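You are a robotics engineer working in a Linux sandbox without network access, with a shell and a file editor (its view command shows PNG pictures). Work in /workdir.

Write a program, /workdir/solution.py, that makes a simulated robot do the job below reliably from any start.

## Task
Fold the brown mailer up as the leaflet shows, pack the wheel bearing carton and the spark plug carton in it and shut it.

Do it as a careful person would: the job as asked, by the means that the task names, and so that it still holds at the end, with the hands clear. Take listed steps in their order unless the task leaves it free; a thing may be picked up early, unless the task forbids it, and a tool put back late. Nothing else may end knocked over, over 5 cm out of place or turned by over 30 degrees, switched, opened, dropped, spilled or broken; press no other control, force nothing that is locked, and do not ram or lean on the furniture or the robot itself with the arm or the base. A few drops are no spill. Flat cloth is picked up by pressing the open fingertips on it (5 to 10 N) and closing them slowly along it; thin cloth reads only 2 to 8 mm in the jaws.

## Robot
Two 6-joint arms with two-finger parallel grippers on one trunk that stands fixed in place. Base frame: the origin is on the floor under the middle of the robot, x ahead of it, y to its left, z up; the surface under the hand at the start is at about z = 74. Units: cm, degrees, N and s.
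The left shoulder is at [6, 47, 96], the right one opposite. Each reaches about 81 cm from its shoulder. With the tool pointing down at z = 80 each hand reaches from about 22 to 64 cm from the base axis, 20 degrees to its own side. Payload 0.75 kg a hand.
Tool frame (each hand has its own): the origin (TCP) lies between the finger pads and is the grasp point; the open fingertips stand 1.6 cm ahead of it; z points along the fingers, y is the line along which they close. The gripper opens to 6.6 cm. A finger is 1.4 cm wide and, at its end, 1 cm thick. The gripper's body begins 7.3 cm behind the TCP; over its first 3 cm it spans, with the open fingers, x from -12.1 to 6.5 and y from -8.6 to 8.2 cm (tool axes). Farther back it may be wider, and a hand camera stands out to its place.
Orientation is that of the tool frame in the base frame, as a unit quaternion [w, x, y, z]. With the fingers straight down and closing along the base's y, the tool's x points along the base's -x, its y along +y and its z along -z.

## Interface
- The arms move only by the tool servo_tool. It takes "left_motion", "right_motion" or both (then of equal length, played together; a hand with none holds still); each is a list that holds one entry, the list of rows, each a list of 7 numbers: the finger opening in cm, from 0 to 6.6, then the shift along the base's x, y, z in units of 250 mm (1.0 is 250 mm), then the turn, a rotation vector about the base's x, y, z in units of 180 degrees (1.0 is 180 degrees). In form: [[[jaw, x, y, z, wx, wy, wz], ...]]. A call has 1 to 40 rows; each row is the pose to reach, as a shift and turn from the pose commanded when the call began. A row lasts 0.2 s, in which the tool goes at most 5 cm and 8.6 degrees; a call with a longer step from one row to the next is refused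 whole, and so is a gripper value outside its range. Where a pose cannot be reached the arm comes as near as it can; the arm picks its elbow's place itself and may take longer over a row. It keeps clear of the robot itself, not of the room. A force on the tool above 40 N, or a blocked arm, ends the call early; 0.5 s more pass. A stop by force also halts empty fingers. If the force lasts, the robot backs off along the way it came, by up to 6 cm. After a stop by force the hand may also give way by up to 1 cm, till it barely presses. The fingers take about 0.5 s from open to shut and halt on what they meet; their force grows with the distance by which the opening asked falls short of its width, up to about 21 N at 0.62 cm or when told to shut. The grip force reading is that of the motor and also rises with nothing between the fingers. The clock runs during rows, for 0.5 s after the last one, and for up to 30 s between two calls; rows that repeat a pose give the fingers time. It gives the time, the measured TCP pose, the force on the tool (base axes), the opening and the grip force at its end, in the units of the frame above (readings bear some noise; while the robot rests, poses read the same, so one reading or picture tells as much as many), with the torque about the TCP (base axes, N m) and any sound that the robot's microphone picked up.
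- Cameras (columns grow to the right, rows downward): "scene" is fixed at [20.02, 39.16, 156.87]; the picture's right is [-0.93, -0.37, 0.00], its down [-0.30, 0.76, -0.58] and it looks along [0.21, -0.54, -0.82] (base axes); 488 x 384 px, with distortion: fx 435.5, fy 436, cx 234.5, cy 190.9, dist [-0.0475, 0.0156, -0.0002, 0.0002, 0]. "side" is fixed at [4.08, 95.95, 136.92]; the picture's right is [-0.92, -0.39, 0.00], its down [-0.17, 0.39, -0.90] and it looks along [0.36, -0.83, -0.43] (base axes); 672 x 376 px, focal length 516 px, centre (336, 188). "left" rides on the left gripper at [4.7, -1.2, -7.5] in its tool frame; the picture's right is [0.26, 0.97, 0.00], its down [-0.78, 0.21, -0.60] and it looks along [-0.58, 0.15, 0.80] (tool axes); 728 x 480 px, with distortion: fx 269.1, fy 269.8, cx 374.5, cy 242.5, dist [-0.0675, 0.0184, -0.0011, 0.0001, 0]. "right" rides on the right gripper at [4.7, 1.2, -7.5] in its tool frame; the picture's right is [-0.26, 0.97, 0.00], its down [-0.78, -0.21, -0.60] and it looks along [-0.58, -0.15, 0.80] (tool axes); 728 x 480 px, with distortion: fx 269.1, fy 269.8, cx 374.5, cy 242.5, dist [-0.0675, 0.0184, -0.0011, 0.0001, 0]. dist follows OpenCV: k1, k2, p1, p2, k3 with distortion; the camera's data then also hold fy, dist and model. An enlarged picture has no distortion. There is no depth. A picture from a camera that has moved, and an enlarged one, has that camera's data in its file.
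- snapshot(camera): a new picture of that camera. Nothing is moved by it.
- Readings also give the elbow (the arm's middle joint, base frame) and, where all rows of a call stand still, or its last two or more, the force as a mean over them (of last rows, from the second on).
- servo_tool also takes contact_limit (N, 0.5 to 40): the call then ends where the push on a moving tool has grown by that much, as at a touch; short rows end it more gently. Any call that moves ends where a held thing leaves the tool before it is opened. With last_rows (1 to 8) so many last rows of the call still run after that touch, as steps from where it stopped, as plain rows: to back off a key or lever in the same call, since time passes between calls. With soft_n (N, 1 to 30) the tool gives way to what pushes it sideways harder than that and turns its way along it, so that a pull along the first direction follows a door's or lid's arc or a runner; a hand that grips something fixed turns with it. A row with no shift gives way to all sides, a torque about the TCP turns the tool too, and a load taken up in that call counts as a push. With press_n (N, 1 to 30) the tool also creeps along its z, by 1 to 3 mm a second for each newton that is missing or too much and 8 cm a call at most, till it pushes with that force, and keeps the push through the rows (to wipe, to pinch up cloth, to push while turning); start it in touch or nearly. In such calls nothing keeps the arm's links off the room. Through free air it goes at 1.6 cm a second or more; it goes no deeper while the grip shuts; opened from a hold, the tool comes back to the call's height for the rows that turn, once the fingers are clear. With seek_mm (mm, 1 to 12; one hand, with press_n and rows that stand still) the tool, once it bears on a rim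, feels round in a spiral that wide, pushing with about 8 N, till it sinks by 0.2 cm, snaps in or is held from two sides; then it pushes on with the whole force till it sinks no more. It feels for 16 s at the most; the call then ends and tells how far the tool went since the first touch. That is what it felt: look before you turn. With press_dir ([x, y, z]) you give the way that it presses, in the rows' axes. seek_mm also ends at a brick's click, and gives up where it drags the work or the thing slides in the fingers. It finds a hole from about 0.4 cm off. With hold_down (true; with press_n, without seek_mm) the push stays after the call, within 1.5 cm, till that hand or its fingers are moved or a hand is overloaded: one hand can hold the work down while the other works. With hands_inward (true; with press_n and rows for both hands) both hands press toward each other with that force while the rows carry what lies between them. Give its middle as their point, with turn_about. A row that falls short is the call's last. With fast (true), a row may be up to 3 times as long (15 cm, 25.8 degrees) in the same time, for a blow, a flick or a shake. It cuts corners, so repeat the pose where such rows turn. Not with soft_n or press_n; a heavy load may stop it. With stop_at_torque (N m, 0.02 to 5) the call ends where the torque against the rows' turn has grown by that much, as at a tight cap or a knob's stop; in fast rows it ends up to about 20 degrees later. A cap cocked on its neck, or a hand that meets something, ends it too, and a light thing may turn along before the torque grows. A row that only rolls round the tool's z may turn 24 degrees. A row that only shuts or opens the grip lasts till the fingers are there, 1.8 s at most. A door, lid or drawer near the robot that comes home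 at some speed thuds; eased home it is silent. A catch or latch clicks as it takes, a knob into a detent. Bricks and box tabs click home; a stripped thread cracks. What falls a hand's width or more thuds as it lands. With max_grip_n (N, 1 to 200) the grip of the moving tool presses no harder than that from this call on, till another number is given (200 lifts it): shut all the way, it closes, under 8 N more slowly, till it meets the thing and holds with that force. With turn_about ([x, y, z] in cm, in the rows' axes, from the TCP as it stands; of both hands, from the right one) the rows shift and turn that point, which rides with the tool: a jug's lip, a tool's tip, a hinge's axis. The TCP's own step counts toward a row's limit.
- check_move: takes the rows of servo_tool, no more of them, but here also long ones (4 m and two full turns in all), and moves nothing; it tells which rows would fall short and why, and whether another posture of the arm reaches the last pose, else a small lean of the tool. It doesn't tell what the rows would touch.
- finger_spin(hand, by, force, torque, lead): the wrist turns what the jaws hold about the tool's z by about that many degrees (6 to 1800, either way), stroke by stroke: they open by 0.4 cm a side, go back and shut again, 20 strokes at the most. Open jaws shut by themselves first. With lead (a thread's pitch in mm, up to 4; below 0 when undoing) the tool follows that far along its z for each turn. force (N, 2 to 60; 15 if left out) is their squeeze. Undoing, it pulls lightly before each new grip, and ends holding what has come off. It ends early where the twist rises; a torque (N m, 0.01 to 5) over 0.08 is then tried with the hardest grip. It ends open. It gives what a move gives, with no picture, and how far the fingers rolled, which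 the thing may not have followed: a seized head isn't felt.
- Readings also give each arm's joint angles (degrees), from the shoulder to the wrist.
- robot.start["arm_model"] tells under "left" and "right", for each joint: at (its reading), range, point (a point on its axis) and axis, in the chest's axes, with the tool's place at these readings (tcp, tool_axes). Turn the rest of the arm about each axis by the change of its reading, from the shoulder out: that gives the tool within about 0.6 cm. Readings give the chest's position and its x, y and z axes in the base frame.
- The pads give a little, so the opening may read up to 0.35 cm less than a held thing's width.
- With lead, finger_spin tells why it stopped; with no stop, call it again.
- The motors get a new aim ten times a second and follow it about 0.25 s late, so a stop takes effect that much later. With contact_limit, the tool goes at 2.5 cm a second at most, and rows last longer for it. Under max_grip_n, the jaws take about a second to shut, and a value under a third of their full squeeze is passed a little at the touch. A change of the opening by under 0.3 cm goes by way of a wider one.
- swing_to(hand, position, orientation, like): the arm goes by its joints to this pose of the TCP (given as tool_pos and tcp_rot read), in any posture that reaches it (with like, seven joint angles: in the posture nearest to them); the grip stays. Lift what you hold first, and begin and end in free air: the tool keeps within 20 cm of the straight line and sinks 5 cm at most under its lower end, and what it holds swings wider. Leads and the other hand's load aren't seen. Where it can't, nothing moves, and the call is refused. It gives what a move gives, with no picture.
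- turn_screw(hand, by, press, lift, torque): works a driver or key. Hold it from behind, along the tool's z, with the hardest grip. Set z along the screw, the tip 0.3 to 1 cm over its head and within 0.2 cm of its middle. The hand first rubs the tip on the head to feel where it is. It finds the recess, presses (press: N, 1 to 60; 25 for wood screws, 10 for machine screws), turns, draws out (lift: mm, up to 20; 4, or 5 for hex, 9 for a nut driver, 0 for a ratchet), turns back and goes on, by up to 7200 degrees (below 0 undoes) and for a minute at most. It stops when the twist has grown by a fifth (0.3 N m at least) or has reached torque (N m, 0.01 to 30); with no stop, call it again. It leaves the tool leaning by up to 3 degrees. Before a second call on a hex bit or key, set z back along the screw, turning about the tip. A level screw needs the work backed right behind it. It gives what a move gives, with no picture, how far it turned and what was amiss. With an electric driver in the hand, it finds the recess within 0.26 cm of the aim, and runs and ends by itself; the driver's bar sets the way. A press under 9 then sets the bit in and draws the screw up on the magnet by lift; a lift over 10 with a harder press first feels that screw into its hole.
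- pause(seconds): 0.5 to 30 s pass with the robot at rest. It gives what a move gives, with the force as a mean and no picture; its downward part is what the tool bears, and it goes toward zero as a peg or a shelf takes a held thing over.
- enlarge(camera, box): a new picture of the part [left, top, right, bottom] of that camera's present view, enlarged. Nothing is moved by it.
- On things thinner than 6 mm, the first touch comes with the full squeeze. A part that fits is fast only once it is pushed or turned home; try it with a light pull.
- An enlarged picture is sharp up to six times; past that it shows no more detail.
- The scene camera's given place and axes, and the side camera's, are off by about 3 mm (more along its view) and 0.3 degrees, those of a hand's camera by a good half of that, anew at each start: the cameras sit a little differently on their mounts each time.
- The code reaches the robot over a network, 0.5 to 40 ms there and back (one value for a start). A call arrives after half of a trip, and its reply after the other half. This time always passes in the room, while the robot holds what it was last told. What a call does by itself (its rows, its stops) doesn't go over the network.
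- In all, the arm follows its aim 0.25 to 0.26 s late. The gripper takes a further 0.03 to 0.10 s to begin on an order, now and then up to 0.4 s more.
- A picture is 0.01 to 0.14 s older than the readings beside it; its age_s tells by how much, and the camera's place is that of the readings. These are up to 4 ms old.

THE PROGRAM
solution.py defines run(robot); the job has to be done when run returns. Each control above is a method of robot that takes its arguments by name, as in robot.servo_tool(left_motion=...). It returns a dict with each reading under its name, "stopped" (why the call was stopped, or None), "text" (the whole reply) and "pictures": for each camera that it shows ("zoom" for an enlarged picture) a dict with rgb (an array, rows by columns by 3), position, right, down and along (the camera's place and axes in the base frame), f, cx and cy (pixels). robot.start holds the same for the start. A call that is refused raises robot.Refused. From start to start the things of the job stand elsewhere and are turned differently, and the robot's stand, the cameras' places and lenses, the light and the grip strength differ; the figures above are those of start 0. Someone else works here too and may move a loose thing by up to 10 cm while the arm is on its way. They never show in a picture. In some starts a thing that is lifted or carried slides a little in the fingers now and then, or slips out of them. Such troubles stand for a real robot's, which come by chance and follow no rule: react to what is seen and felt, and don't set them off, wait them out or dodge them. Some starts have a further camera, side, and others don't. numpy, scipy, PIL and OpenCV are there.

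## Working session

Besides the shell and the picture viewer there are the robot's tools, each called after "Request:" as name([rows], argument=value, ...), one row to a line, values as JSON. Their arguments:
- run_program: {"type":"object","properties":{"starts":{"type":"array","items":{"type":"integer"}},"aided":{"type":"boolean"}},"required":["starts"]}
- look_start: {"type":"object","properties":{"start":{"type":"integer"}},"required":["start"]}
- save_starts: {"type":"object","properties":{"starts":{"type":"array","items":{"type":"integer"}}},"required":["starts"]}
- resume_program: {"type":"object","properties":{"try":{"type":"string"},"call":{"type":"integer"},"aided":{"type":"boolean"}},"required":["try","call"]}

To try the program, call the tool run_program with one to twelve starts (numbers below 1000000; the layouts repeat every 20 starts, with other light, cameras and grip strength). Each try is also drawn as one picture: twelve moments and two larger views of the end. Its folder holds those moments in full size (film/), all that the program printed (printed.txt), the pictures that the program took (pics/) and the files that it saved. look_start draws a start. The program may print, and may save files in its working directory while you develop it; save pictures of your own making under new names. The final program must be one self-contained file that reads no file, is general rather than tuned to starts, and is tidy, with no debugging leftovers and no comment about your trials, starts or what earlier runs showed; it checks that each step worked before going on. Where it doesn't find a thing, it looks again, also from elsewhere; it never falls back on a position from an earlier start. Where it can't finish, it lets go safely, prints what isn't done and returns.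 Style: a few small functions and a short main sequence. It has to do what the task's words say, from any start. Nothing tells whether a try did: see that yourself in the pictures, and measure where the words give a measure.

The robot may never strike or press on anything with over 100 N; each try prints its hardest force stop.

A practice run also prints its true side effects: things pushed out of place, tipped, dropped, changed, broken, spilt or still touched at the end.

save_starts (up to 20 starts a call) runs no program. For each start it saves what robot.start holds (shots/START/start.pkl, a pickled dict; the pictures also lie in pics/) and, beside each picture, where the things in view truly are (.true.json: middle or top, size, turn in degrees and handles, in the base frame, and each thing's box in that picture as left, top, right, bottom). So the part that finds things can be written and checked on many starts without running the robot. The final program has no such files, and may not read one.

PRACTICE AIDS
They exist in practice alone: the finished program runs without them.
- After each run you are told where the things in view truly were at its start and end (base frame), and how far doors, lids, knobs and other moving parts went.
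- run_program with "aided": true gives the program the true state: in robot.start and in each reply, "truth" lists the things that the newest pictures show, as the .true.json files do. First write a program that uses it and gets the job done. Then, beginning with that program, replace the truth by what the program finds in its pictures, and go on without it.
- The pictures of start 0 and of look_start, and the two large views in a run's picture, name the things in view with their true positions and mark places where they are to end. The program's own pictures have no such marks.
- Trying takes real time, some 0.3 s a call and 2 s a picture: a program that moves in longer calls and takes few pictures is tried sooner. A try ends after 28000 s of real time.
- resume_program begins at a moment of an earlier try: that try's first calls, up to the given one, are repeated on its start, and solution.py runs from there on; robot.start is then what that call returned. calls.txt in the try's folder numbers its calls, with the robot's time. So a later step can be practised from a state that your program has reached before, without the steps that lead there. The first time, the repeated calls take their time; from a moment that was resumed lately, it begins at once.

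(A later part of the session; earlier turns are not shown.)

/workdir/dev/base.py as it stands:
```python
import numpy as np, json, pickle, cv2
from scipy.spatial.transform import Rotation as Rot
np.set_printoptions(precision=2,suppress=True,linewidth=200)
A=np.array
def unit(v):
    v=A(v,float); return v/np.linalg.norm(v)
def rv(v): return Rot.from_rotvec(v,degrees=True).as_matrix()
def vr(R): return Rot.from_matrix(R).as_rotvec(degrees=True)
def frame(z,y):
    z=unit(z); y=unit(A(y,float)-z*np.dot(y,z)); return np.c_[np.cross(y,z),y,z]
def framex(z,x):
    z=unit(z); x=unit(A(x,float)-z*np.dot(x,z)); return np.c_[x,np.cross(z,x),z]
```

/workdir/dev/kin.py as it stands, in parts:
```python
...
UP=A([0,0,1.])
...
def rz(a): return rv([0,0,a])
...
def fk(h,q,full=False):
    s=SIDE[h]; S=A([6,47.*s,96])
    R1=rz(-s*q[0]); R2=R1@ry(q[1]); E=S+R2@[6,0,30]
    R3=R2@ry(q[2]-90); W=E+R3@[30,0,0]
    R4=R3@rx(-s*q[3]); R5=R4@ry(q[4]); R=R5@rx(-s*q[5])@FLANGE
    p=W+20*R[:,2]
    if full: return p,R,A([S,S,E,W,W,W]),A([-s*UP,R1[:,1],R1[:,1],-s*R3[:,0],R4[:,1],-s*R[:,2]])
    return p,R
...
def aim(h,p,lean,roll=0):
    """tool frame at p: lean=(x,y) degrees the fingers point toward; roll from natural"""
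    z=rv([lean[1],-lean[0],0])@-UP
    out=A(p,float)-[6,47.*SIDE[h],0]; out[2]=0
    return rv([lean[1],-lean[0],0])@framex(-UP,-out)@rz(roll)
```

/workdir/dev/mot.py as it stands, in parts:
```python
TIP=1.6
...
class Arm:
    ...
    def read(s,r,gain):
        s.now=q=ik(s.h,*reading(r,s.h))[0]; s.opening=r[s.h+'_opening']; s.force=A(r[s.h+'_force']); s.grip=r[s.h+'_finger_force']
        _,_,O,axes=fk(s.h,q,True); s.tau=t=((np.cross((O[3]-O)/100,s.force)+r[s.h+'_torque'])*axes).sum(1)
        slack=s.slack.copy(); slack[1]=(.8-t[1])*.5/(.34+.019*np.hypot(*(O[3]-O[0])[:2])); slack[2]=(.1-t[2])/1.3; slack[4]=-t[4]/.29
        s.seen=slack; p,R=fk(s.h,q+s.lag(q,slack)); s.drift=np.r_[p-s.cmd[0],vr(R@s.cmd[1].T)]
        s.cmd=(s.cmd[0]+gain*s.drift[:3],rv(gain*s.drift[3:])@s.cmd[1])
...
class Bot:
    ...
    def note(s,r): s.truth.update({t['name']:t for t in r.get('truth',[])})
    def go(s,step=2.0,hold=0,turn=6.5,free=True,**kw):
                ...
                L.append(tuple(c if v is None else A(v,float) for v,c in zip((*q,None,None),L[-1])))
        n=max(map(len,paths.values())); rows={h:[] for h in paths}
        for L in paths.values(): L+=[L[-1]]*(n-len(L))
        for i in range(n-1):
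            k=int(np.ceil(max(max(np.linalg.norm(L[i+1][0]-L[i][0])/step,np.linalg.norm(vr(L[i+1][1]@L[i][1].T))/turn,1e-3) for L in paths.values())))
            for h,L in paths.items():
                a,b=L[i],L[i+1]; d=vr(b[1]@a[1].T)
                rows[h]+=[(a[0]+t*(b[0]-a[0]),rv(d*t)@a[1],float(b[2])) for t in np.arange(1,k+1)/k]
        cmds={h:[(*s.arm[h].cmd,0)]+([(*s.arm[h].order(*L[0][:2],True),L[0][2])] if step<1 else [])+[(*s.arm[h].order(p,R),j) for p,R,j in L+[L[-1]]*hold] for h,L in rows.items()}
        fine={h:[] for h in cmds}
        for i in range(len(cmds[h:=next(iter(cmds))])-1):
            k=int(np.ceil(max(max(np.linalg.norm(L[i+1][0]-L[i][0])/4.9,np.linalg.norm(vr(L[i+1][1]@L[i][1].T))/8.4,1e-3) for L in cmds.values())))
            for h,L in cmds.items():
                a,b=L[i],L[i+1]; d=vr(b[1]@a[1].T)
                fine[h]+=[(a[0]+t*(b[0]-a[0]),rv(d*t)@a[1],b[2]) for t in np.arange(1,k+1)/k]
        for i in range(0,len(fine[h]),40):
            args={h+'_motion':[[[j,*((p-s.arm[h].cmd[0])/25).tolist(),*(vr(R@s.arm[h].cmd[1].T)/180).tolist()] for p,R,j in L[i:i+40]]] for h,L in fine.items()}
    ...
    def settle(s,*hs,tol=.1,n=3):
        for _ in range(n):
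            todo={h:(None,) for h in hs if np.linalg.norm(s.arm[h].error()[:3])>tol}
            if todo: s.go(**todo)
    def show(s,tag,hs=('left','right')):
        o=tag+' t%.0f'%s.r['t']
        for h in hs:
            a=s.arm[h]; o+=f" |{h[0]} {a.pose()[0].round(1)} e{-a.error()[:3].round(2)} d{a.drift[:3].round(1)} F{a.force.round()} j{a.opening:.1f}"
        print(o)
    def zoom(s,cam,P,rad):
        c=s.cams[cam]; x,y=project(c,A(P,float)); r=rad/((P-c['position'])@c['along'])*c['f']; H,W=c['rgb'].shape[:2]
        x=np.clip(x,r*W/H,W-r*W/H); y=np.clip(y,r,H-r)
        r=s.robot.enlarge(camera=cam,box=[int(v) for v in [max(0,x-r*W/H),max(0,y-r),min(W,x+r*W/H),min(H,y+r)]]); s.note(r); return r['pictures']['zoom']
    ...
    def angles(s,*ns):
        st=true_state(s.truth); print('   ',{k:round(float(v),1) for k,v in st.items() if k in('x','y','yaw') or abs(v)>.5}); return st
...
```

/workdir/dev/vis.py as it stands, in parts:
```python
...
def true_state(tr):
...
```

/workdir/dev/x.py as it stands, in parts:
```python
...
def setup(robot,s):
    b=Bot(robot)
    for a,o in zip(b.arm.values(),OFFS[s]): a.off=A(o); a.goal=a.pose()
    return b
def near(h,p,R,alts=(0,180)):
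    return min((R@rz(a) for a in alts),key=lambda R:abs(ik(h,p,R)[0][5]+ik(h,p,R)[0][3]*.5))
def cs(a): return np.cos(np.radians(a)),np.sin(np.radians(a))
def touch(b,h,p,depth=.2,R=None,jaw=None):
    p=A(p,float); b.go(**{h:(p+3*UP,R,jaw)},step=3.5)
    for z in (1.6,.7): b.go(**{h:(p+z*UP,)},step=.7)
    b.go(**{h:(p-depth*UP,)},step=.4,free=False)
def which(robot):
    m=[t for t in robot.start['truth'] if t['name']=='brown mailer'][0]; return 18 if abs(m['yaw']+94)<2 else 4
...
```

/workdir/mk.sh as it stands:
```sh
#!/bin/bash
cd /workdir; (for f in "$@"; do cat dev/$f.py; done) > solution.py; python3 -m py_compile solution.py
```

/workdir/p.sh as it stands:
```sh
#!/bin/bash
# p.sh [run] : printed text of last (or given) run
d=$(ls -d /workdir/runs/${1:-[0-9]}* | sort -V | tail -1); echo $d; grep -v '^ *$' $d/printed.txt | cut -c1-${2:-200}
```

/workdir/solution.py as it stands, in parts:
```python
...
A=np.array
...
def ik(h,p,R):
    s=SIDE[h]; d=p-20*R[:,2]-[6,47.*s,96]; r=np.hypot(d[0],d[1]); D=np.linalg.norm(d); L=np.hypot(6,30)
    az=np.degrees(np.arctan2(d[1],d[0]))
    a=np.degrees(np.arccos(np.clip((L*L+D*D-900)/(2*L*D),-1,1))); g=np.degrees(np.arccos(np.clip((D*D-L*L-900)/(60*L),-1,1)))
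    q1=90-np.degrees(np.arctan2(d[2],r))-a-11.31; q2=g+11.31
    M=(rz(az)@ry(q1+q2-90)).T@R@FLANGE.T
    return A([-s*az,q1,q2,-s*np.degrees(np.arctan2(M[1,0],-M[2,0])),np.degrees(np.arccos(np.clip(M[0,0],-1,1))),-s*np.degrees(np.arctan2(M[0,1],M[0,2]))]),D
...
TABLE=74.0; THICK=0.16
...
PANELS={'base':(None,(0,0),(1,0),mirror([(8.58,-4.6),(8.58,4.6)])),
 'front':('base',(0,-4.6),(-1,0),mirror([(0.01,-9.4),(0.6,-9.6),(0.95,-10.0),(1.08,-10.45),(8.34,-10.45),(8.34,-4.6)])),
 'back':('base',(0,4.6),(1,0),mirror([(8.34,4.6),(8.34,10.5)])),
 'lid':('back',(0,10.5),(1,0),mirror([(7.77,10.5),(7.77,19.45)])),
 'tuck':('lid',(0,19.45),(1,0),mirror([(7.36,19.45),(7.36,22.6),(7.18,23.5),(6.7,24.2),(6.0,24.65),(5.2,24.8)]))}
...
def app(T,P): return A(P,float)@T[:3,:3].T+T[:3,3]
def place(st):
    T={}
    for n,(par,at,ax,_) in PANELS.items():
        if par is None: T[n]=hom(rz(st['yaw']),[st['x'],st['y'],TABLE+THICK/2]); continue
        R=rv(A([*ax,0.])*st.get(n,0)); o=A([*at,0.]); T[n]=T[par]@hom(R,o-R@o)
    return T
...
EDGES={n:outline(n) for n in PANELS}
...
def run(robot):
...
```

```bash
cd /workdir && cat > dev/col.py <<'E'
def hand_boxes(jaw):
    B=[((-2.3,2.3),(-8.0,8.0),(-11.3,-8.8)),((2.3,6.5),(-2.6,2.6),(-11.5,-8.7)),((-12.1,-7),(-2.3,2.3),(-15,-10.8)),((-7,2.3),(-3,3),(-15,-12)),((-4,4),(-4,4),(-25,-15))]
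    for s in(-1,1):
        for z0,z1,x,y in((-1.5,0,.7,1.0),(-3.2,-1.5,1.3,1.5),(-5,-3.2,2,2.2),(-8.8,-5,2.8,2.8)): B.append(((-x,x),tuple(sorted((s*jaw/2,s*(jaw/2+y)))),(z0,z1)))
    return A(B)
GRID=np.stack(np.meshgrid(*[np.linspace(0,1,4)]*3),-1).reshape(-1,3)
def hand_points(p,R,jaw,body=False):
    B=hand_boxes(jaw)
    if body: B=B[[0,1,2,3,4,8,12]]
    return (B[:,None,:,0]+GRID*(B[:,None,:,1]-B[:,None,:,0])).reshape(-1,3)@R.T+p
def hand_dist(P,p,R,jaw,which=slice(None)):
    B=hand_boxes(jaw)[which]; Q=(P-p)@R; d=np.maximum(B[None,:,:,0]-Q[:,None],Q[:,None]-B[None,:,:,1])
    return (np.linalg.norm(np.maximum(d,0),axis=2)+np.minimum(d.max(2),0)).min()
LOG={}
def check(b,rows):
    n=max(map(len,rows.values())); o={}
    def low(k,v): o[k]=min(o.get(k,99),v)
    for i in range(n):
        P={h:rows[h][i] if h in rows else (*a.goal,a.jaw) for h,a in b.arm.items()}
        low('hands',min(hand_dist(hand_points(*P['left']),*P['right']),hand_dist(hand_points(*P['right']),*P['left'])))
        for h in rows:
            Q=hand_points(*P[h],True); low(h[0]+'table',Q[:,2].min()-TABLE); low(h[0]+'plat',np.maximum(Q[:,0]-18,Q[:,2]-83.5).min())
            Q=hand_points(*P[h]); low(h[0]+'shirt',np.maximum(23-Q[:,1],Q[:,2]-80).min())
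            q,D=ik(h,P[h][0]-TIP*P[h][1][:,2],P[h][1])
            low(h[0]+'D',(60.2-D)*2+1); low(h[0]+'J6lo',q[4]/12); low(h[0]+'J6hi',(126-q[4])/3); low(h[0]+'J7',(175-abs(q[5]))/4); low(h[0]+'J5',(175-abs(q[3]))/10); low(h[0]+'J2',(70-q[1])/2)
            if getattr(b,'ghost',None):
                M=place(b.ghost)
                for k in PANELS:
                    low(h[0]+k,1+hand_dist(app(M[k],np.r_[EDGES[k][0],FILL[k]]),*P[h],[0,1,2,3,4])-.5)
    bad={k:round(float(v),1) for k,v in o.items() if v<1}
    if bad: print('   !!',bad)
def fill(k):
    poly=A(PANELS[k][3],'f'); G=np.stack(np.meshgrid(np.arange(-21,21,1.),np.arange(-11,25,1.)),-1).reshape(-1,2)
    return A([(*g,0) for g in G if cv2.pointPolygonTest(poly,tuple(map(float,g)),False)>0]).reshape(-1,3)
FILL={k:fill(k) for k in PANELS}
E
python3 - <<'E'
s=open('/workdir/dev/mot.py').read()
s=s.replace("        cmds={h:[(*s.arm[h].cmd,0)]","""        if 'check' in globals(): check(s,rows)
        if hasattr(s.robot,'dry'):
            for h,L in rows.items(): a=s.arm[h]; a.goal=L[-1][:2]; a.jaw=a.opening=L[-1][2]; a.now=ik(h,a.goal[0]-TIP*a.goal[1][:,2],a.goal[1])[0]-a.off; s.r['t']+=(len(L)*.2+.5)/len(rows)
            return True
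        cmds={h:[(*s.arm[h].cmd,0)]""")
open('/workdir/dev/mot.py','w').write(s)
E
cat > dry.py <<'E'
import sys,pickle,json,glob
exec(open('solution.py').read())
class Fake:
    dry=True
    class Refused(Exception): pass
    def __init__(s,n):
        s.start=pickle.load(open(f'shots/{n}/start.pkl','rb')); tr={}
        for f in glob.glob(f'shots/{n}/pics/*.true.json'):
            t=json.load(open(f)); tr.update({k['name']:k for k in (t if isinstance(t,list) else t['things'])})
        s.start['truth']=list(tr.values())
    def snapshot(s,camera): return s.start
    def enlarge(s,camera,box): return {'pictures':{'zoom':s.start['pictures']['scene']}}
    def pause(s,seconds): s.start['t']+=seconds; return s.start
def pad(): pass
run(Fake(int(sys.argv[1])))
E
python3 - <<'E'
import json,glob
for s in (4,18):
    t=json.load(open(glob.glob(f'/workdir/shots/{s}/pics/*scene*.true.json')[0]))
    print(type(t),[(k['name'],k.get('centre'),k.get('yaw')) for k in (t if isinstance(t,list) else t['things']) if 'yaw' in k])
E
cat runs/018_start18/printed.txt | grep -v '^ *$' | head -20 | cut -c1-200
```

```text
<class 'dict'> [('brown mailer', [40.0, 5.6, 74.1], 175.0), ('wheel bearing carton', [29.5, -22.6, 74.8], -13.0), ('brown mailer inside', None, 175.0), ('spark plug carton', [45.3, -25.4, 75.0], -125.0)]
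<class 'dict'> [('brown mailer', [33.3, -0.6, 74.1], -94.0), ('wheel bearing carton', [47.2, -22.3, 74.8], 144.0), ('brown mailer inside', None, -94.0), ('spark plug carton', [37.2, -27.0, 75.0], 60.0)]
 t0    {'x': 33.3, 'y': -0.6, 'yaw': -93.7}
 t7    {'x': 33.5, 'y': -0.8, 'yaw': -93.8}
== 0.35
 t7    {'x': 33.5, 'y': -0.8, 'yaw': -93.8}
 t17    {'x': 33.9, 'y': -1.0, 'yaw': -92.7, 'bearR': 1.3}
== 0.35
 t19    {'x': 33.9, 'y': -1.0, 'yaw': -92.7, 'bearR': 1.3}
 t27    {'x': 34.1, 'y': -0.9, 'yaw': -91.7, 'bearL': 1.2, 'fearL': 1.2, 'bearR': 45.3}
held 60 t29    {'x': 34.2, 'y': -0.9, 'yaw': -91.5, 'bearL': 1.2, 'fearL': 1.2, 'bearR': 59.0}
free t30    {'x': 34.2, 'y': -0.9, 'yaw': -91.5, 'bearL': 1.2, 'fearL': 1.2, 'bearR': 38.5}
held 90 t32    {'x': 34.2, 'y': -1.0, 'yaw': -91.5, 'bearL': 1.3, 'fearL': 1.4, 'bearR': 85.3}
free t34    {'x': 34.2, 'y': -1.0, 'yaw': -91.4, 'bearL': 1.4, 'fearL': 1.4, 'bearR': 44.3}
held 90 t36    {'x': 34.2, 'y': -1.0, 'yaw': -91.4, 'bearL': 1.4, 'fearL': 1.4, 'bearR': 85.6}
free t37    {'x': 34.2, 'y': -1.0, 'yaw': -91.3, 'bearL': 1.4, 'fearL': 1.4, 'bearR': 43.7}
held 90 t40    {'x': 34.3, 'y': -1.0, 'yaw': -91.2, 'bearL': 1.4, 'fearL': 1.4, 'bearR': 88.6}
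free t67    {'x': 34.3, 'y': -1.0, 'yaw': -91.2, 'bearL': 1.4, 'fearL': 1.4, 'bearR': 51.2}
held 120 t69    {'x': 34.3, 'y': -1.0, 'yaw': -91.2, 'bearL': 1.4, 'fearL': 1.4, 'bearR': 117.0}
free t71    {'x': 34.3, 'y': -1.0, 'yaw': -91.2, 'bearL': 1.4, 'fearL': 1.4, 'bearR': 58.5}
held 150 t75    {'x': 34.3, 'y': -1.0, 'yaw': -91.2, 'bearL': 1.4, 'fearL': 1.4, 'bearR': 148.8}
free t77    {'x': 34.3, 'y': -1.0, 'yaw': -91.1, 'bearL': 1.4, 'fearL': 1.4, 'bearR': 76.6}
```

```bash
cd /workdir && cat > dev/y.py <<'E'
class Box:
    def __init__(s,b): s.b=b; s.st=true_state(b.truth)
    def look(s,tag='',z=True,rad=24,cam='scene'):
        if z: s.b.zoom(cam,s.at(0,3,4),rad)
        if not hasattr(s.b.robot,'dry'): print(tag,'t%.0f'%s.b.r['t'],end=''); s.st=s.b.angles()
        else: print(tag)
        return s.st
    def expect(s,**kw):
        if hasattr(s.b.robot,'dry'): s.st.update(kw)
    def at(s,u,v,z=0): return app(place(s.st)['base'],[u,v,z-THICK/2])
    def dir(s,*d): return rz(s.st['yaw'])@unit(d)
    def on(s,panel,**kw): return place({**s.st,**kw})[panel]
def hook(b,m,h,name,edge,end,goal):
    _,at,ax,_=PANELS[name]; a=b.arm[h]
    for pre in (.35,.35,.45,.5):
        T=m.on(name); out=m.dir(-ax[1],ax[0],0); L=(A(edge)-at)@[-ax[1],ax[0]]; O=app(T,[*edge,0])-L*out; O[2]=TABLE; j=5.1-pre
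        def pose(t,r,tilt,j,dz=0):
            c,s=cs(tilt); R=near(h,O,frame(-s*out-c*UP,out)); y=c*out-s*UP; c,s=cs(t)
            return O+(r*c+.08*s)*out+(r*s+dz)*UP-y*j/2,R,j
        p,R,_=pose(0,L+.4,3,6.6); touch(b,h,p,.1,R,6.6)
        b.go(**{h:pose(0,L-pre,3,j,-.1)},free=False)
        b.go(**{h:[pose(t,L-pre-t*.005,3+min(t,90-t)*.2,j) for t in [7,*np.arange(15,end,10),end]]},step=.5,free=False); m.look('hooked',False)
        p,R,_=pose(end*.6,L+1.5,3,j); b.go(**{h:[(p,R),(p+4*UP,R,6.6)]}); m.look('let go',False)
        if goal(m.st) or hasattr(b.robot,'dry'): return True
E
cat > dev/e10.py <<'E'
def drag(b,m):
    def test(tag,h,u,v,depth,jaw,y,d,turn=0):
        p=m.at(u,v,.16); R=near(h,p,frame(-UP,y)); touch(b,h,p,depth,R,jaw); f=b.arm[h].force.copy(); s0=m.look(tag,False); p0=b.arm[h].pose()[0]
        b.go(**{h:(p-depth*UP+d,rz(turn)@R)},step=.7,turn=3,free=False); m.look('   moved %s F %s %s'%((b.arm[h].pose()[0]-p0).round(1),f.round(),b.arm[h].force.round()),False)
        b.go(**{h:(p+d+3*UP,)})
    b.go(left=(p:=A([30,30,100.]),aim('left',p,(0,0)))); m.look()
    test('closed .5','right',0,12,.5,0,[0,1,0],A([-3,0,0]))
    test('closed 1.0','right',0,12,1.0,0,[0,1,0],A([3,0,0]))
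    test('open .5','right',0,12,.5,6.6,[0,1,0],A([-3,0,0]))
    test('open 1.0 across','right',0,14,1.0,6.6,[1,0,0],A([0,3,0]))
    test('open 1.0 turn','right',0,14,1.0,6.6,[0,1,0],A([0,0,0]),15)
    test('half .7','right',0,14,.7,2,[0,1,0],A([0,-3,0]))
    m.look()
def run(robot):
    s=which(robot); b=setup(robot,s); m=Box(b)
    if s==4: drag(b,m); return pad()
    p=m.at(-16,2,.16); touch(b,'left',p,.5,aim('left',p,(0,0)),0); m.look()
    hook(b,m,'right','wingR',(12.82,15.8),85,lambda st:st['wingR']>25); m.expect(wingR=44); m.look()
    c,s=cs(25)
    def grip(back,w,d=0,j=0):
        T=m.on('wingR',back=back,wingR=w,lid=0); z=T[:3,:3]@[-c,-s,0]
        return app(T,[10.3,15,0])-z*d,framex(z,T[:3,:3]@[0,-1,0]),j
    w=m.st['wingR']
    b.go(right=grip(0,w,5,2.5),step=3); b.go(right=grip(0,w,0,2.5),step=1); b.settle('right'); b.go(right=grip(0,w),free=False); b.show('pinch'); m.look()
    way=lambda t:grip(t,np.interp(t,(0,30,125),(w,w,0)))
    b.go(right=[way(t) for t in range(5,91,5)],free=False); b.show('90'); m.look()
    b.go(right=[way(t) for t in (*range(95,141,5),143)],free=False); b.show('143'); m.look()
    b.note(robot.pause(seconds=25))
    b.go(right=[grip(t,np.interp(t,(90,140),(10,0))) for t in range(140,89,-5)],free=False); m.look('back',False)
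    b.go(right=[grip(90,10,0,3),grip(90,10,6,3)]); m.look('free')
    pad()
E
./mk.sh base kin vis col mot x y e10 && python3 dry.py 18 && python3 dry.py 4
```

```text
hooked
let go

   !! {'rtable': 0.9}
   !! {'rtable': 0.9}
pinch t21 |l [36.3 15.2 73.7] e[-0.  0.  0.] d[-0.1  0.1  1.3] F[-0.  0. -0.] j0.0 |r [ 47.6 -11.2  75.8] e[-0. -0.  0.] d[0.1 0.  0.8] F[-1. -0. -0.] j0.0

90 t25 |l [36.3 15.2 73.7] e[-0.  0.  0.] d[-0.1  0.1  1.3] F[-0.  0. -0.] j0.0 |r [ 36.5 -11.   84.5] e[-0. -0.  0.] d[0.1 0.  0.8] F[-1. -0. -0.] j0.0

   !! {'rtable': 0.9, 'rplat': -0.5, 'rJ7': -0.5}
143 t28 |l [36.3 15.2 73.7] e[-0.  0.  0.] d[-0.1  0.1  1.3] F[-0.  0. -0.] j0.0 |r [ 28.9 -10.6  80.3] e[-0. -0.  0.] d[0.1 0.  0.8] F[-1. -0. -0.] j0.0

   !! {'rplat': 0.2, 'rJ7': -0.7}
back
free

closed .5
   moved [-3. -0. -0.] F [-1.  0.  0.] [-1.  0.  0.]
closed 1.0
   moved [3. 0. 0.] F [-1.  0.  0.] [-1.  0.  0.]
open .5
   moved [-3. -0. -0.] F [-1.  0.  0.] [-1.  0.  0.]
open 1.0 across
   moved [0. 3. 0.] F [-1.  0.  0.] [-1.  0.  0.]
open 1.0 turn
   moved [0. 0. 0.] F [-1.  0.  0.] [-1.  0.  0.]
half .7
   moved [-0. -3. -0.] F [-1.  0.  0.] [-1.  0.  0.]
```

```bash
cd /workdir && cat > t.py <<'E'
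import pickle
for f in 'base kin vis col'.split(): exec(open(f'dev/{f}.py').read())
for X in (33.3,36):
  for beta in (25,15):
    st=dict(x=X,y=0,yaw=-90); c,s=cs=np.cos(np.radians(beta)),np.sin(np.radians(beta)); print(X,beta)
    for t,w in((0,44),(30,44),(60,30),(90,16),(110,7),(125,0),(135,0),(143,0)):
        T=place({**st,'back':t,'wingR':w})['wingR']; z=T[:3,:3]@[-c,-s,0]; p=app(T,[10.3,15,0]); R=framex(z,T[:3,:3]@[0,-1,0])
        q,D=ik('right',p-1.6*z,R); Q=hand_points(p,R,0,True)
        print(t,w,q.round(),round(D,1),'table',round(Q[:,2].min()-74,1),'plat',np.maximum(Q[:,0]-18,Q[:,2]-83.5).min().round(1),(p-21.6*z).round())
E
python3 t.py
```

```text
33.3 25
0 44 [24. 65. 52. 51. 79. -4.] 56.9 table 0.9 plat 28.1 [ 57. -24.  89.]
30 44 [ 30.  39.  89.  54.  47. -29.] 47.3 table 8.0 plat 21.5 [ 47. -24.  97.]
60 30 [ 32.  27. 114.  97.  35. -97.] 37.9 table 9.3 plat 14.0 [ 38. -27.  97.]
90 16 [  35.   25.  129.  128.   46. -157.] 31.5 table 8.3 plat 8.4 [ 32. -29.  94.]
110 7 [ 37.  27. 134. 136.  55. 172.] 28.9 table 6.3 plat 5.2 [ 29. -30.  92.]
125 0 [ 40.  29. 137. 141.  59. 151.] 27.5 table 5.3 plat 3.4 [ 27. -30.  90.]
135 0 [ 43.  34. 140. 151.  67. 135.] 26.2 table 2.9 plat 2.0 [ 24. -30.  88.]
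143 0 [ 46.  38. 141. 157.  75. 125.] 25.7 table 0.9 plat 0.5 [ 22. -30.  86.]
33.3 15
0 44 [ 25.  56.  69.  55.  64. -11.] 53.2 table 1.6 plat 26.3 [ 54. -25.  90.]
30 44 [ 31.  35.  99.  70.  35. -44.] 43.8 table 7.3 plat 19.8 [ 44. -25.  96.]
60 30 [  33.   29.  120.  122.   41. -121.] 35.4 table 7.6 plat 11.4 [ 36. -28.  94.]
90 16 [  33.   31.  130.  134.   61. -166.] 31.0 table 6.5 plat 8.3 [ 31. -30.  90.]
110 7 [ 34.  34. 133. 133.  69. 169.] 29.7 table 4.7 plat 5.6 [ 30. -31.  88.]
125 0 [ 35.  36. 134. 132.  71. 152.] 29.1 table 3.8 plat 4.4 [ 29. -31.  87.]
135 0 [ 38.  40. 136. 138.  76. 137.] 28.1 table 1.8 plat 2.4 [ 27. -31.  85.]
143 0 [ 40.  43. 137. 142.  81. 126.] 27.7 table -0.0 plat 0.9 [ 25. -31.  84.]
36 25
0 44 [23. 73. 35. 50. 86.  2.] 59.3 table 0.9 plat 30.8 [ 60. -24.  89.]
30 44 [ 28.  43.  81.  51.  50. -26.] 49.7 table 8.0 plat 24.2 [ 50. -24.  97.]
60 30 [ 30.  30. 108.  92.  36. -92.] 40.2 table 9.3 plat 16.6 [ 41. -27.  97.]
90 16 [  32.   27.  124.  123.   46. -153.] 33.8 table 8.3 plat 11.1 [ 35. -29.  94.]
110 7 [ 34.  29. 130. 131.  53. 176.] 31.0 table 6.3 plat 7.9 [ 31. -30.  92.]
125 0 [ 36.  30. 133. 136.  57. 155.] 29.6 table 5.3 plat 6.1 [ 29. -30.  90.]
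135 0 [ 39.  34. 136. 146.  64. 138.] 28.1 table 2.9 plat 4.1 [ 27. -30.  88.]
143 0 [ 42.  38. 137. 152.  72. 126.] 27.5 table 0.9 plat 1.7 [ 25. -30.  86.]
36 15
0 44 [24. 61. 58. 53. 68. -7.] 55.6 table 1.6 plat 29.0 [ 57. -25.  90.]
30 44 [ 29.  39.  92.  65.  38. -40.] 46.1 table 7.3 plat 22.5 [ 46. -25.  96.]
60 30 [  30.   31.  114.  117.   40. -116.] 37.7 table 7.6 plat 14.1 [ 38. -28.  94.]
90 16 [  31.   33.  125.  130.   60. -163.] 33.3 table 6.5 plat 11.0 [ 34. -30.  90.]
110 7 [ 31.  36. 128. 129.  67. 173.] 31.9 table 4.7 plat 8.3 [ 32. -31.  88.]
125 0 [ 32.  37. 129. 127.  69. 155.] 31.2 table 3.8 plat 7.1 [ 31. -31.  87.]
135 0 [ 34.  40. 132. 134.  74. 140.] 30.1 table 1.8 plat 5.0 [ 29. -31.  85.]
143 0 [ 36.  43. 133. 138.  78. 129.] 29.6 table -0.0 plat 2.7 [ 28. -31.  84.]
```

```bash
cd /workdir && cat >> dev/y.py <<'E'
def swing(b,h,p,R):
    p0,R0=b.arm[h].goal; q0,q1=(ik(h,x-TIP*r[:,2],r)[0] for x,r in((p0,R0),(p,R))); n=int(np.abs(q1-q0).max()/25)+1
    return [(p0+(p-p0)*t,fk(h,q0+(q1-q0)*t)[1]) for t in np.arange(1,n+1)/n]
E
python3 - <<'E'
s=open('/workdir/dev/e10.py').read()
s=s.replace("cs(25)","cs(12)").replace("framex(z,T[:3,:3]@[0,-1,0])","framex(z,T[:3,:3]@[0,1,0])")
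s=s.replace("b.go(right=grip(0,w,5,2.5),step=3);","p,R,_=grip(0,w,5,2.5); b.go(right=swing(b,'right',p+5*UP,R)+[(p,R,2.5)],step=3,turn=8);")
s=s.replace("np.interp(t,(0,30,125),(w,w,0))","np.interp(t,(0,30,143),(w,w,-12))").replace("np.interp(t,(90,140),(10,0))","np.interp(t,(90,140),(10,-12))")
open('/workdir/dev/e10.py','w').write(s)
E
./mk.sh base kin vis col mot x y e10 && python3 dry.py 18 | cut -c1-100
```

```text
hooked
let go

pinch t25 |l [36.3 15.2 73.7] e[-0.  0.  0.] d[-0.1  0.1  1.3] F[-0.  0. -0.] j0.0 |r [ 47.6 -11.2  

   !! {'rtable': 0.9}
90 t29 |l [36.3 15.2 73.7] e[-0.  0.  0.] d[-0.1  0.1  1.3] F[-0.  0. -0.] j0.0 |r [ 36.6 -11.1  84.

   !! {'rtable': -0.4}
143 t32 |l [36.3 15.2 73.7] e[-0.  0.  0.] d[-0.1  0.1  1.3] F[-0.  0. -0.] j0.0 |r [ 29.2 -10.6  80

   !! {'rtable': -0.1}
back
   !! {'rtable': 0.9}
free
```

```bash
cd /workdir && python3 - <<'E'
s=open('/workdir/dev/e10.py').read()
s=s.replace("    c,s=cs(12)\n","").replace("def grip(back,w,d=0,j=0):\n","def grip(back,w,d=0,j=.2):\n        c,s=cs(np.interp(back,(10,110),(0,28)))\n").replace("-12","-5").replace("[10.3,15,0]","[10.2,15.3,0]")
open('/workdir/dev/e10.py','w').write(s)
E
./mk.sh base kin vis col mot x y e10 && python3 dry.py 18 | cut -c1-100
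```

```text
hooked
let go

pinch t25 |l [36.3 15.2 73.7] e[-0.  0.  0.] d[-0.1  0.1  1.3] F[-0.  0. -0.] j0.0 |r [ 47.9 -11.1  

90 t29 |l [36.3 15.2 73.7] e[-0.  0.  0.] d[-0.1  0.1  1.3] F[-0.  0. -0.] j0.0 |r [ 36.5 -10.9  84.

   !! {'rplat': 0.0, 'rJ5': 1.0}
143 t32 |l [36.3 15.2 73.7] e[-0.  0.  0.] d[-0.1  0.1  1.3] F[-0.  0. -0.] j0.0 |r [ 28.8 -10.5  80

   !! {'rplat': 0.3}
back
free
```

Request:
run_program(starts=[18,4], aided=true)

```text
start 18: the program ran to its end; ended at 27 s after 7 calls; force stops 0; side effects: none; picture: runs/020_start18/film.png
truly, at the start (base frame, cm): brown mailer middle [33.3, -0.6, 74.1], turned -94.0 degrees; wheel bearing carton middle [47.2, -22.3, 74.8], turned 144.0 degrees; brown mailer inside top [33.7, -0.6, 74.2], turned -94.0 degrees; spark plug carton middle [37.2, -27.0, 75.0], turned 60.0 degrees; brown mailer back wall middle [40.8, -1.1, 74.1], turned to -0.0 degrees (shut 90.0, open 0.0); brown mailer left outer wall middle [34.0, 10.9, 74.1], turned to -0.0 degrees (shut 90.0, open 0.0); brown mailer left back ear middle [41.3, 9.2, 74.1], turned to 0.0 degrees (shut 90.0, open 0.0); brown mailer right inner wall middle [32.1, -18.4, 74.1], turned to -0.0 degrees (shut 90.0, open 0.0); brown mailer front wall middle [25.8, -0.1, 74.1], turned to 0.0 degrees (shut 90.0, open 0.0); brown mailer left wall top middle [34.2, 14.1, 74.1], turned to -0.0 degrees (shut 90.0, open 0.0); brown mailer left front ear middle [26.6, 10.2, 74.1], turned to -0.0 degrees (shut 90.0, open 0.0); brown mailer right wall top middle [32.3, -15.3, 74.1], turned to -0.0 degrees (shut 90.0, open 0.0); brown mailer right lid wing middle [47.6, -11.5, 74.1], turned to 0.0 degrees (shut 90.0, open 0.0);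 brown mailer left inner wall middle [34.4, 17.2, 74.1], turned to -0.0 degrees (shut 90.0, open 0.0); brown mailer lid middle [48.2, -1.6, 74.1], turned to -0.0 degrees (shut 90.0, open 0.0); brown mailer right back ear middle [39.9, -11.4, 74.1], turned to 0.0 degrees (shut 90.0, open 0.0)
truly, at the end (base frame, cm): brown mailer middle [33.3, -0.6, 74.1], turned -94.0 degrees; wheel bearing carton middle [47.2, -22.3, 74.8], turned 144.0 degrees; brown mailer inside top [33.7, -0.6, 74.2], turned -94.0 degrees; spark plug carton middle [37.2, -27.0, 75.0], turned 60.0 degrees; brown mailer back wall middle [40.8, -1.1, 74.1], turned to -0.0 degrees (shut 90.0, open 0.0); brown mailer left outer wall middle [34.0, 10.9, 74.1], turned to -0.0 degrees (shut 90.0, open 0.0); brown mailer left back ear middle [41.3, 9.2, 74.1], turned to 0.0 degrees (shut 90.0, open 0.0); brown mailer front wall middle [25.8, -0.1, 74.1], turned to 0.0 degrees (shut 90.0, open 0.0); brown mailer right inner wall middle [32.1, -18.4, 74.1], turned to -0.0 degrees (shut 90.0, open 0.0); brown mailer left wall top middle [34.2, 14.1, 74.1], turned to -0.0 degrees (shut 90.0, open 0.0); brown mailer left front ear middle [26.6, 10.2, 74.1], turned to -0.0 degrees (shut 90.0, open 0.0); brown mailer right wall top middle [32.3, -15.3, 74.1], turned to -0.0 degrees (shut 90.0, open 0.0); brown mailer right lid wing middle [47.6, -11.5, 74.1], turned to 0.0 degrees (shut 90.0, open 0.0); brown mailer left inner wall middle [34.4, 17.2, 74.1], turned to -0.0 degrees (shut 90.0, open 0.0); brown mailer lid middle [48.2, -1.6, 74.1], turned to -0.0 degrees (shut 90.0, open 0.0); brown mailer right back ear middle [39.9, -11.4, 74.1], turned to 0.0 degrees (shut 90.0, open 0.0)
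truly, parts that move: brown mailer back wall turns from 90 (shut) to 0 (open) degrees: -0 at the start, -0 to -0 on the way, -0 at the end; brown mailer left outer wall turns from 90 (shut) to 0 (open) degrees: -0 at the start, -0 to -0 on the way, -0 at the end; brown mailer left back ear turns from 90 (shut) to 0 (open) degrees: 0 at the start, 0 to 0 on the way, 0 at the end; brown mailer right inner wall turns from 90 (shut) to 0 (open) degrees: -0 at the start, -0 to -0 on the way, -0 at the end; brown mailer front wall turns from 90 (shut) to 0 (open) degrees: 0 at the start, 0 to 0 on the way, 0 at the end; brown mailer left wall top turns from 90 (shut) to 0 (open) degrees: -0 at the start, -0 to -0 on the way, -0 at the end; brown mailer left front ear turns from 90 (shut) to 0 (open) degrees: -0 at the start, -0 to -0 on the way, -0 at the end; brown mailer right wall top turns from 90 (shut) to 0 (open) degrees: -0 at the start, -0 to -0 on the way, -0 at the end
8.8 -10.5  80.7] e[-0. -0.  0.] d[0.1 0.  0.8] F[-1. -0. -0.] j0.2

   !! {'rplat': 0.3}
back
free

start 4: the program ran to its end; ended at 1 s after 2 calls; force stops 0; side effects: none; picture: runs/020_start4/film.png
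truly, at the start (base frame, cm): brown mailer middle [40.0, 5.6, 74.1], turned 175.0 degrees; wheel bearing carton middle [29.5, -22.6, 74.8], turned -13.0 degrees; brown mailer inside top [39.9, 5.2, 74.2], turned 175.0 degrees; spark plug carton middle [45.3, -25.4, 75.0], turned -125.0 degrees; brown mailer right front ear middle [30.4, 13.9, 74.1], turned to -0.0 degrees (shut 90.0, open 0.0); brown mailer right outer wall middle [28.5, 6.7, 74.1], turned to -0.0 degrees (shut 90.0, open 0.0); brown mailer front wall middle [40.7, 13.1, 74.1], turned to 0.0 degrees (shut 90.0, open 0.0); brown mailer right wall top middle [25.3, 7.0, 74.1], turned to -0.0 degrees (shut 90.0, open 0.0); brown mailer right inner wall middle [22.2, 7.3, 74.1], turned to -0.0 degrees (shut 90.0, open 0.0); brown mailer right back ear middle [29.0, -0.8, 74.1], turned to 0.0 degrees (shut 90.0, open 0.0); brown mailer back wall middle [39.3, -1.9, 74.1], turned to -0.0 degrees (shut 90.0, open 0.0); brown mailer left front ear middle [50.9, 12.0, 74.1], turned to -0.0 degrees (shut 90.0, open 0.0); brown mailer left outer wall middle [51.5, 4.6, 74.1], turned to -0.0 degrees (shut 90.0, open 0.0); brown mailer tuck flap middle [37.9, -16.4, 74.1], turned to -0.0 degrees (shut 90.0, open 0.0); brown mailer right lid wing middle [28.7, -8.4, 74.1], turned to 0.0 degrees (shut 90.0, open 0.0); brown mailer left back ear middle [49.6, -2.7, 74.1], turned to 0.0 degrees (shut 90.0, open 0.0)
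truly, at the end (base frame, cm): brown mailer middle [40.0, 5.6, 74.1], turned 175.0 degrees; wheel bearing carton middle [29.5, -22.6, 74.8], turned -13.0 degrees; brown mailer inside top [39.9, 5.2, 74.2], turned 175.0 degrees; spark plug carton middle [45.3, -25.4, 75.0], turned -125.0 degrees; brown mailer right front ear middle [30.4, 13.9, 74.1], turned to -0.0 degrees (shut 90.0, open 0.0); brown mailer right outer wall middle [28.5, 6.7, 74.1], turned to -0.0 degrees (shut 90.0, open 0.0); brown mailer front wall middle [40.7, 13.1, 74.1], turned to 0.0 degrees (shut 90.0, open 0.0); brown mailer right wall top middle [25.3, 7.0, 74.1], turned to -0.0 degrees (shut 90.0, open 0.0); brown mailer right inner wall middle [22.2, 7.3, 74.1], turned to -0.0 degrees (shut 90.0, open 0.0); brown mailer right back ear middle [29.0, -0.8, 74.1], turned to 0.0 degrees (shut 90.0, open 0.0); brown mailer back wall middle [39.3, -1.9, 74.1], turned to -0.0 degrees (shut 90.0, open 0.0); brown mailer left front ear middle [50.9, 12.0, 74.1], turned to -0.0 degrees (shut 90.0, open 0.0); brown mailer left outer wall middle [51.5, 4.6, 74.1], turned to -0.0 degrees (shut 90.0, open 0.0); brown mailer tuck flap middle [37.9, -16.4, 74.1], turned to -0.0 degrees (shut 90.0, open 0.0); brown mailer right lid wing middle [28.7, -8.4, 74.1], turned to 0.0 degrees (shut 90.0, open 0.0); brown mailer left back ear middle [49.6, -2.7, 74.1], turned to 0.0 degrees (shut 90.0, open 0.0)
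truly, parts that move: brown mailer right front ear turns from 90 (shut) to 0 (open) degrees: -0 at the start, -0 to -0 on the way, -0 at the end; brown mailer right outer wall turns from 90 (shut) to 0 (open) degrees: -0 at the start, -0 to -0 on the way, -0 at the end; brown mailer front wall turns from 90 (shut) to 0 (open) degrees: 0 at the start, 0 to 0 on the way, 0 at the end; brown mailer right wall top turns from 90 (shut) to 0 (open) degrees: -0 at the start, -0 to -0 on the way, -0 at the end; brown mailer right inner wall turns from 90 (shut) to 0 (open) degrees: -0 at the start, -0 to -0 on the way, -0 at the end; brown mailer right back ear turns from 90 (shut) to 0 (open) degrees: 0 at the start, 0 to 0 on the way, 0 at the end; brown mailer back wall turns from 90 (shut) to 0 (open) degrees: -0 at the start, -0 to -0 on the way, -0 at the end; brown mailer left front ear turns from 90 (shut) to 0 (open) degrees: -0 at the start, -0 to -0 on the way, -0 at the end
0. 0.] F [-1.  0.  0.] [-1.  0.  0.]
half .7
   moved [-0. -3. -0.] F [-1.  0.  0.] [-1.  0.  0.]
```

```bash
cd /workdir && ./p.sh '020_start18' 250; ./p.sh '020_start4'; ls runs | tail -3
```

```text
/workdir/runs/020_start18
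hooked
let go
pinch t25 |l [36.3 15.2 73.7] e[-0.  0.  0.] d[-0.1  0.1  1.3] F[-0.  0. -0.] j0.0 |r [ 47.9 -11.1  75.8] e[-0. -0.  0.] d[0.1 0.  0.8] F[-1. -0. -0.] j0.2
90 t29 |l [36.3 15.2 73.7] e[-0.  0.  0.] d[-0.1  0.1  1.3] F[-0.  0. -0.] j0.0 |r [ 36.5 -10.9  84.8] e[-0. -0.  0.] d[0.1 0.  0.8] F[-1. -0. -0.] j0.2
   !! {'rplat': 0.0, 'rJ5': 1.0}
143 t32 |l [36.3 15.2 73.7] e[-0.  0.  0.] d[-0.1  0.1  1.3] F[-0.  0. -0.] j0.0 |r [ 28.8 -10.5  80.7] e[-0. -0.  0.] d[0.1 0.  0.8] F[-1. -0. -0.] j0.2
   !! {'rplat': 0.3}
back
free
/workdir/runs/020_start4
closed .5
   moved [-3. -0. -0.] F [-1.  0.  0.] [-1.  0.  0.]
closed 1.0
   moved [3. 0. 0.] F [-1.  0.  0.] [-1.  0.  0.]
open .5
   moved [-3. -0. -0.] F [-1.  0.  0.] [-1.  0.  0.]
open 1.0 across
   moved [0. 3. 0.] F [-1.  0.  0.] [-1.  0.  0.]
open 1.0 turn
   moved [0. 0. 0.] F [-1.  0.  0.] [-1.  0.  0.]
half .7
   moved [-0. -3. -0.] F [-1.  0.  0.] [-1.  0.  0.]
019_start18
020_start18
020_start4
```

```bash
cd /workdir && sed -i "s/hasattr(s.robot,'dry')/DRY/; s/hasattr(s.b.robot,'dry')/DRY/g; s/hasattr(b.robot,'dry')/DRY/g" dev/*.py && echo "DRY=False" >> dev/base.py && sed -i 's/^def pad(): pass/def pad(): pass\nDRY=True/' dry.py && ./mk.sh base kin vis col mot x y e10 && python3 dry.py 18 | cut -c1-50 | head -3
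```

```text
hooked
let go
```

Request:
run_program(starts=[18,4], aided=true)

```text
start 18: the program ran to its end; ended at 102 s after 46 calls; force stops 4, the hardest at 47 N; side effects: mailer left inner is still touched; picture: runs/021_start18/film.png
truly, at the start (base frame, cm): brown mailer middle [33.3, -0.6, 74.1], turned -94.0 degrees; wheel bearing carton middle [47.2, -22.3, 74.8], turned 144.0 degrees; brown mailer inside top [33.7, -0.6, 74.2], turned -94.0 degrees; spark plug carton middle [37.2, -27.0, 75.0], turned 60.0 degrees; brown mailer back wall middle [40.8, -1.1, 74.1], turned to -0.0 degrees (shut 90.0, open 0.0); brown mailer left outer wall middle [34.0, 10.9, 74.1], turned to -0.0 degrees (shut 90.0, open 0.0); brown mailer left back ear middle [41.3, 9.2, 74.1], turned to 0.0 degrees (shut 90.0, open 0.0); brown mailer right inner wall middle [32.1, -18.4, 74.1], turned to -0.0 degrees (shut 90.0, open 0.0); brown mailer front wall middle [25.8, -0.1, 74.1], turned to 0.0 degrees (shut 90.0, open 0.0); brown mailer left wall top middle [34.2, 14.1, 74.1], turned to -0.0 degrees (shut 90.0, open 0.0); brown mailer left front ear middle [26.6, 10.2, 74.1], turned to -0.0 degrees (shut 90.0, open 0.0); brown mailer right wall top middle [32.3, -15.3, 74.1], turned to -0.0 degrees (shut 90.0, open 0.0); brown mailer right lid wing middle [47.6, -11.5, 74.1], turned to 0.0 degrees (shut 90.0, open 0.0); brown mailer left inner wall middle [34.4, 17.2, 74.1], turned to -0.0 degrees (shut 90.0, open 0.0); brown mailer lid middle [48.2, -1.6, 74.1], turned to -0.0 degrees (shut 90.0, open 0.0); brown mailer right back ear middle [39.9, -11.4, 74.1], turned to 0.0 degrees (shut 90.0, open 0.0)
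truly, at the end (base frame, cm): brown mailer middle [34.7, -1.2, 74.1], turned -90.0 degrees; wheel bearing carton middle [47.1, -30.5, 74.8], turned 149.0 degrees; brown mailer inside top [35.1, -1.2, 74.2], turned -90.0 degrees; spark plug carton middle [37.2, -27.0, 75.0], turned 60.0 degrees; brown mailer left wall top middle [34.8, 13.5, 74.1], turned to -0.3 degrees (shut 90.0, open 0.0); brown mailer left inner wall middle [34.8, 16.7, 74.1], turned to 0.3 degrees (shut 90.0, open 0.0); brown mailer left outer wall middle [34.8, 10.4, 74.1], turned to 0.0 degrees (shut 90.0, open 0.0); brown mailer left back ear middle [42.1, 9.1, 74.1], turned to 0.0 degrees (shut 90.0, open 0.0); brown mailer left front ear middle [27.4, 9.2, 74.1], turned to -0.0 degrees (shut 90.0, open 0.0); brown mailer right inner wall middle [34.6, -19.0, 74.1], turned to -0.0 degrees (shut 90.0, open 0.0); brown mailer right wall top middle [34.6, -15.9, 74.1], turned to -0.0 degrees (shut 90.0, open 0.0); brown mailer left lid wing middle [49.8, 8.6, 74.1], turned to 0.0 degrees (shut 90.0, open 0.0); brown mailer right outer wall middle [34.6, -12.7, 74.1], turned to 0.0 degrees (shut 90.0, open 0.0); brown mailer right back ear middle [42.0, -11.6, 74.1], turned to 0.0 degrees (shut 90.0, open 0.0); brown mailer back wall middle [42.2, -1.2, 74.1], turned to -0.0 degrees (shut 90.0, open 0.0); brown mailer front wall middle [27.2, -1.1, 74.1], turned to -0.0 degrees (shut 90.0, open 0.0)
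truly, parts that move: brown mailer back wall turns from 90 (shut) to 0 (open) degrees: -0 at the start, -0 to -0 on the way, -0 at the end; brown mailer left outer wall turns from 90 (shut) to 0 (open) degrees: -0 at the start, -0 to -0 on the way, 0 at the end; brown mailer left back ear turns from 90 (shut) to 0 (open) degrees: 0 at the start, 0 to 0 on the way, 0 at the end; brown mailer right inner wall turns from 90 (shut) to 0 (open) degrees: -0 at the start, -0 to -0 on the way, -0 at the end; brown mailer front wall turns from 90 (shut) to 0 (open) degrees: 0 at the start, 0 to 0 on the way, -0 at the end; brown mailer left wall top turns from 90 (shut) to 0 (open) degrees: -0 at the start, -0.7 to -0 on the way, -0.3 at the end; brown mailer left front ear turns from 90 (shut) to 0 (open) degrees: -0 at the start, -0 to -0 on the way, -0 at the end; brown mailer right wall top turns from 90 (shut) to 0 (open) degrees: -0 at the start, -0 to -0 on the way, -0 at the end
ack t100    {'x': 34.7, 'y': -1.2, 'yaw': -90.3}
free t102    {'x': 34.7, 'y': -1.2, 'yaw': -90.3}

start 4: the program ran to its end; ended at 57 s after 39 calls; force stops 0; side effects: none; picture: runs/021_start4/film.png
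truly, at the start (base frame, cm): brown mailer middle [40.0, 5.6, 74.1], turned 175.0 degrees; wheel bearing carton middle [29.5, -22.6, 74.8], turned -13.0 degrees; brown mailer inside top [39.9, 5.2, 74.2], turned 175.0 degrees; spark plug carton middle [45.3, -25.4, 75.0], turned -125.0 degrees; brown mailer right front ear middle [30.4, 13.9, 74.1], turned to -0.0 degrees (shut 90.0, open 0.0); brown mailer right outer wall middle [28.5, 6.7, 74.1], turned to -0.0 degrees (shut 90.0, open 0.0); brown mailer front wall middle [40.7, 13.1, 74.1], turned to 0.0 degrees (shut 90.0, open 0.0); brown mailer right wall top middle [25.3, 7.0, 74.1], turned to -0.0 degrees (shut 90.0, open 0.0); brown mailer right inner wall middle [22.2, 7.3, 74.1], turned to -0.0 degrees (shut 90.0, open 0.0); brown mailer right back ear middle [29.0, -0.8, 74.1], turned to 0.0 degrees (shut 90.0, open 0.0); brown mailer back wall middle [39.3, -1.9, 74.1], turned to -0.0 degrees (shut 90.0, open 0.0); brown mailer left front ear middle [50.9, 12.0, 74.1], turned to -0.0 degrees (shut 90.0, open 0.0); brown mailer left outer wall middle [51.5, 4.6, 74.1], turned to -0.0 degrees (shut 90.0, open 0.0); brown mailer tuck flap middle [37.9, -16.4, 74.1], turned to -0.0 degrees (shut 90.0, open 0.0); brown mailer right lid wing middle [28.7, -8.4, 74.1], turned to 0.0 degrees (shut 90.0, open 0.0); brown mailer left back ear middle [49.6, -2.7, 74.1], turned to 0.0 degrees (shut 90.0, open 0.0)
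truly, at the end (base frame, cm): brown mailer middle [40.3, 8.1, 74.1], turned 173.0 degrees; wheel bearing carton middle [29.5, -22.6, 74.8], turned -13.0 degrees; brown mailer inside top [40.2, 7.7, 74.2], turned 173.0 degrees; spark plug carton middle [45.3, -25.4, 75.0], turned -125.0 degrees; brown mailer lid middle [38.5, -6.8, 74.1], turned to 0.0 degrees (shut 90.0, open 0.0); brown mailer tuck flap middle [37.7, -13.9, 74.1], turned to 0.2 degrees (shut 90.0, open 0.0); brown mailer back wall middle [39.4, 0.6, 74.1], turned to -0.0 degrees (shut 90.0, open 0.0); brown mailer left lid wing middle [48.3, -8.0, 74.1], turned to 0.3 degrees (shut 90.0, open 0.0); brown mailer right lid wing middle [28.6, -5.7, 74.1], turned to 0.2 degrees (shut 90.0, open 0.0); brown mailer left back ear middle [49.7, -0.5, 74.1], turned to 0.3 degrees (shut 90.0, open 0.0); brown mailer right back ear middle [29.1, 2.0, 74.1], turned to 0.4 degrees (shut 90.0, open 0.0); brown mailer left outer wall middle [51.7, 6.7, 74.1], turned to -0.0 degrees (shut 90.0, open 0.0); brown mailer right outer wall middle [28.8, 9.4, 74.1], turned to -0.0 degrees (shut 90.0, open 0.0); brown mailer left wall top middle [54.9, 6.3, 74.1], turned to 0.0 degrees (shut 90.0, open 0.0); brown mailer right wall top middle [25.6, 9.8, 74.1], turned to 0.0 degrees (shut 90.0, open 0.0); brown mailer front wall middle [41.2, 15.5, 74.1], turned to 0.0 degrees (shut 90.0, open 0.0)
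truly, parts that move: brown mailer right front ear turns from 90 (shut) to 0 (open) degrees: -0 at the start, -0 to -0 on the way, -0 at the end; brown mailer right outer wall turns from 90 (shut) to 0 (open) degrees: -0 at the start, -0 to -0 on the way, -0 at the end; brown mailer front wall turns from 90 (shut) to 0 (open) degrees: 0 at the start, 0 to 0 on the way, 0 at the end; brown mailer right wall top turns from 90 (shut) to 0 (open) degrees: -0 at the start, -0 to -0 on the way, 0 at the end; brown mailer right inner wall turns from 90 (shut) to 0 (open) degrees: -0 at the start, -0 to -0 on the way, -0 at the end; brown mailer right back ear turns from 90 (shut) to 0 (open) degrees: 0 at the start, 0 to 0.4 on the way, 0.4 at the end; brown mailer back wall turns from 90 (shut) to 0 (open) degrees: -0 at the start, -0.1 to -0 on the way, -0 at the end; brown mailer left front ear turns from 90 (shut) to 0 (open) degrees: -0 at the start, -0 to -0 on the way, -0 at the end
1. 15. -3.] t56    {'x': 40.3, 'y': 8.1, 'yaw': 173.1}
 t57    {'x': 40.3, 'y': 8.1, 'yaw': 173.3}
```

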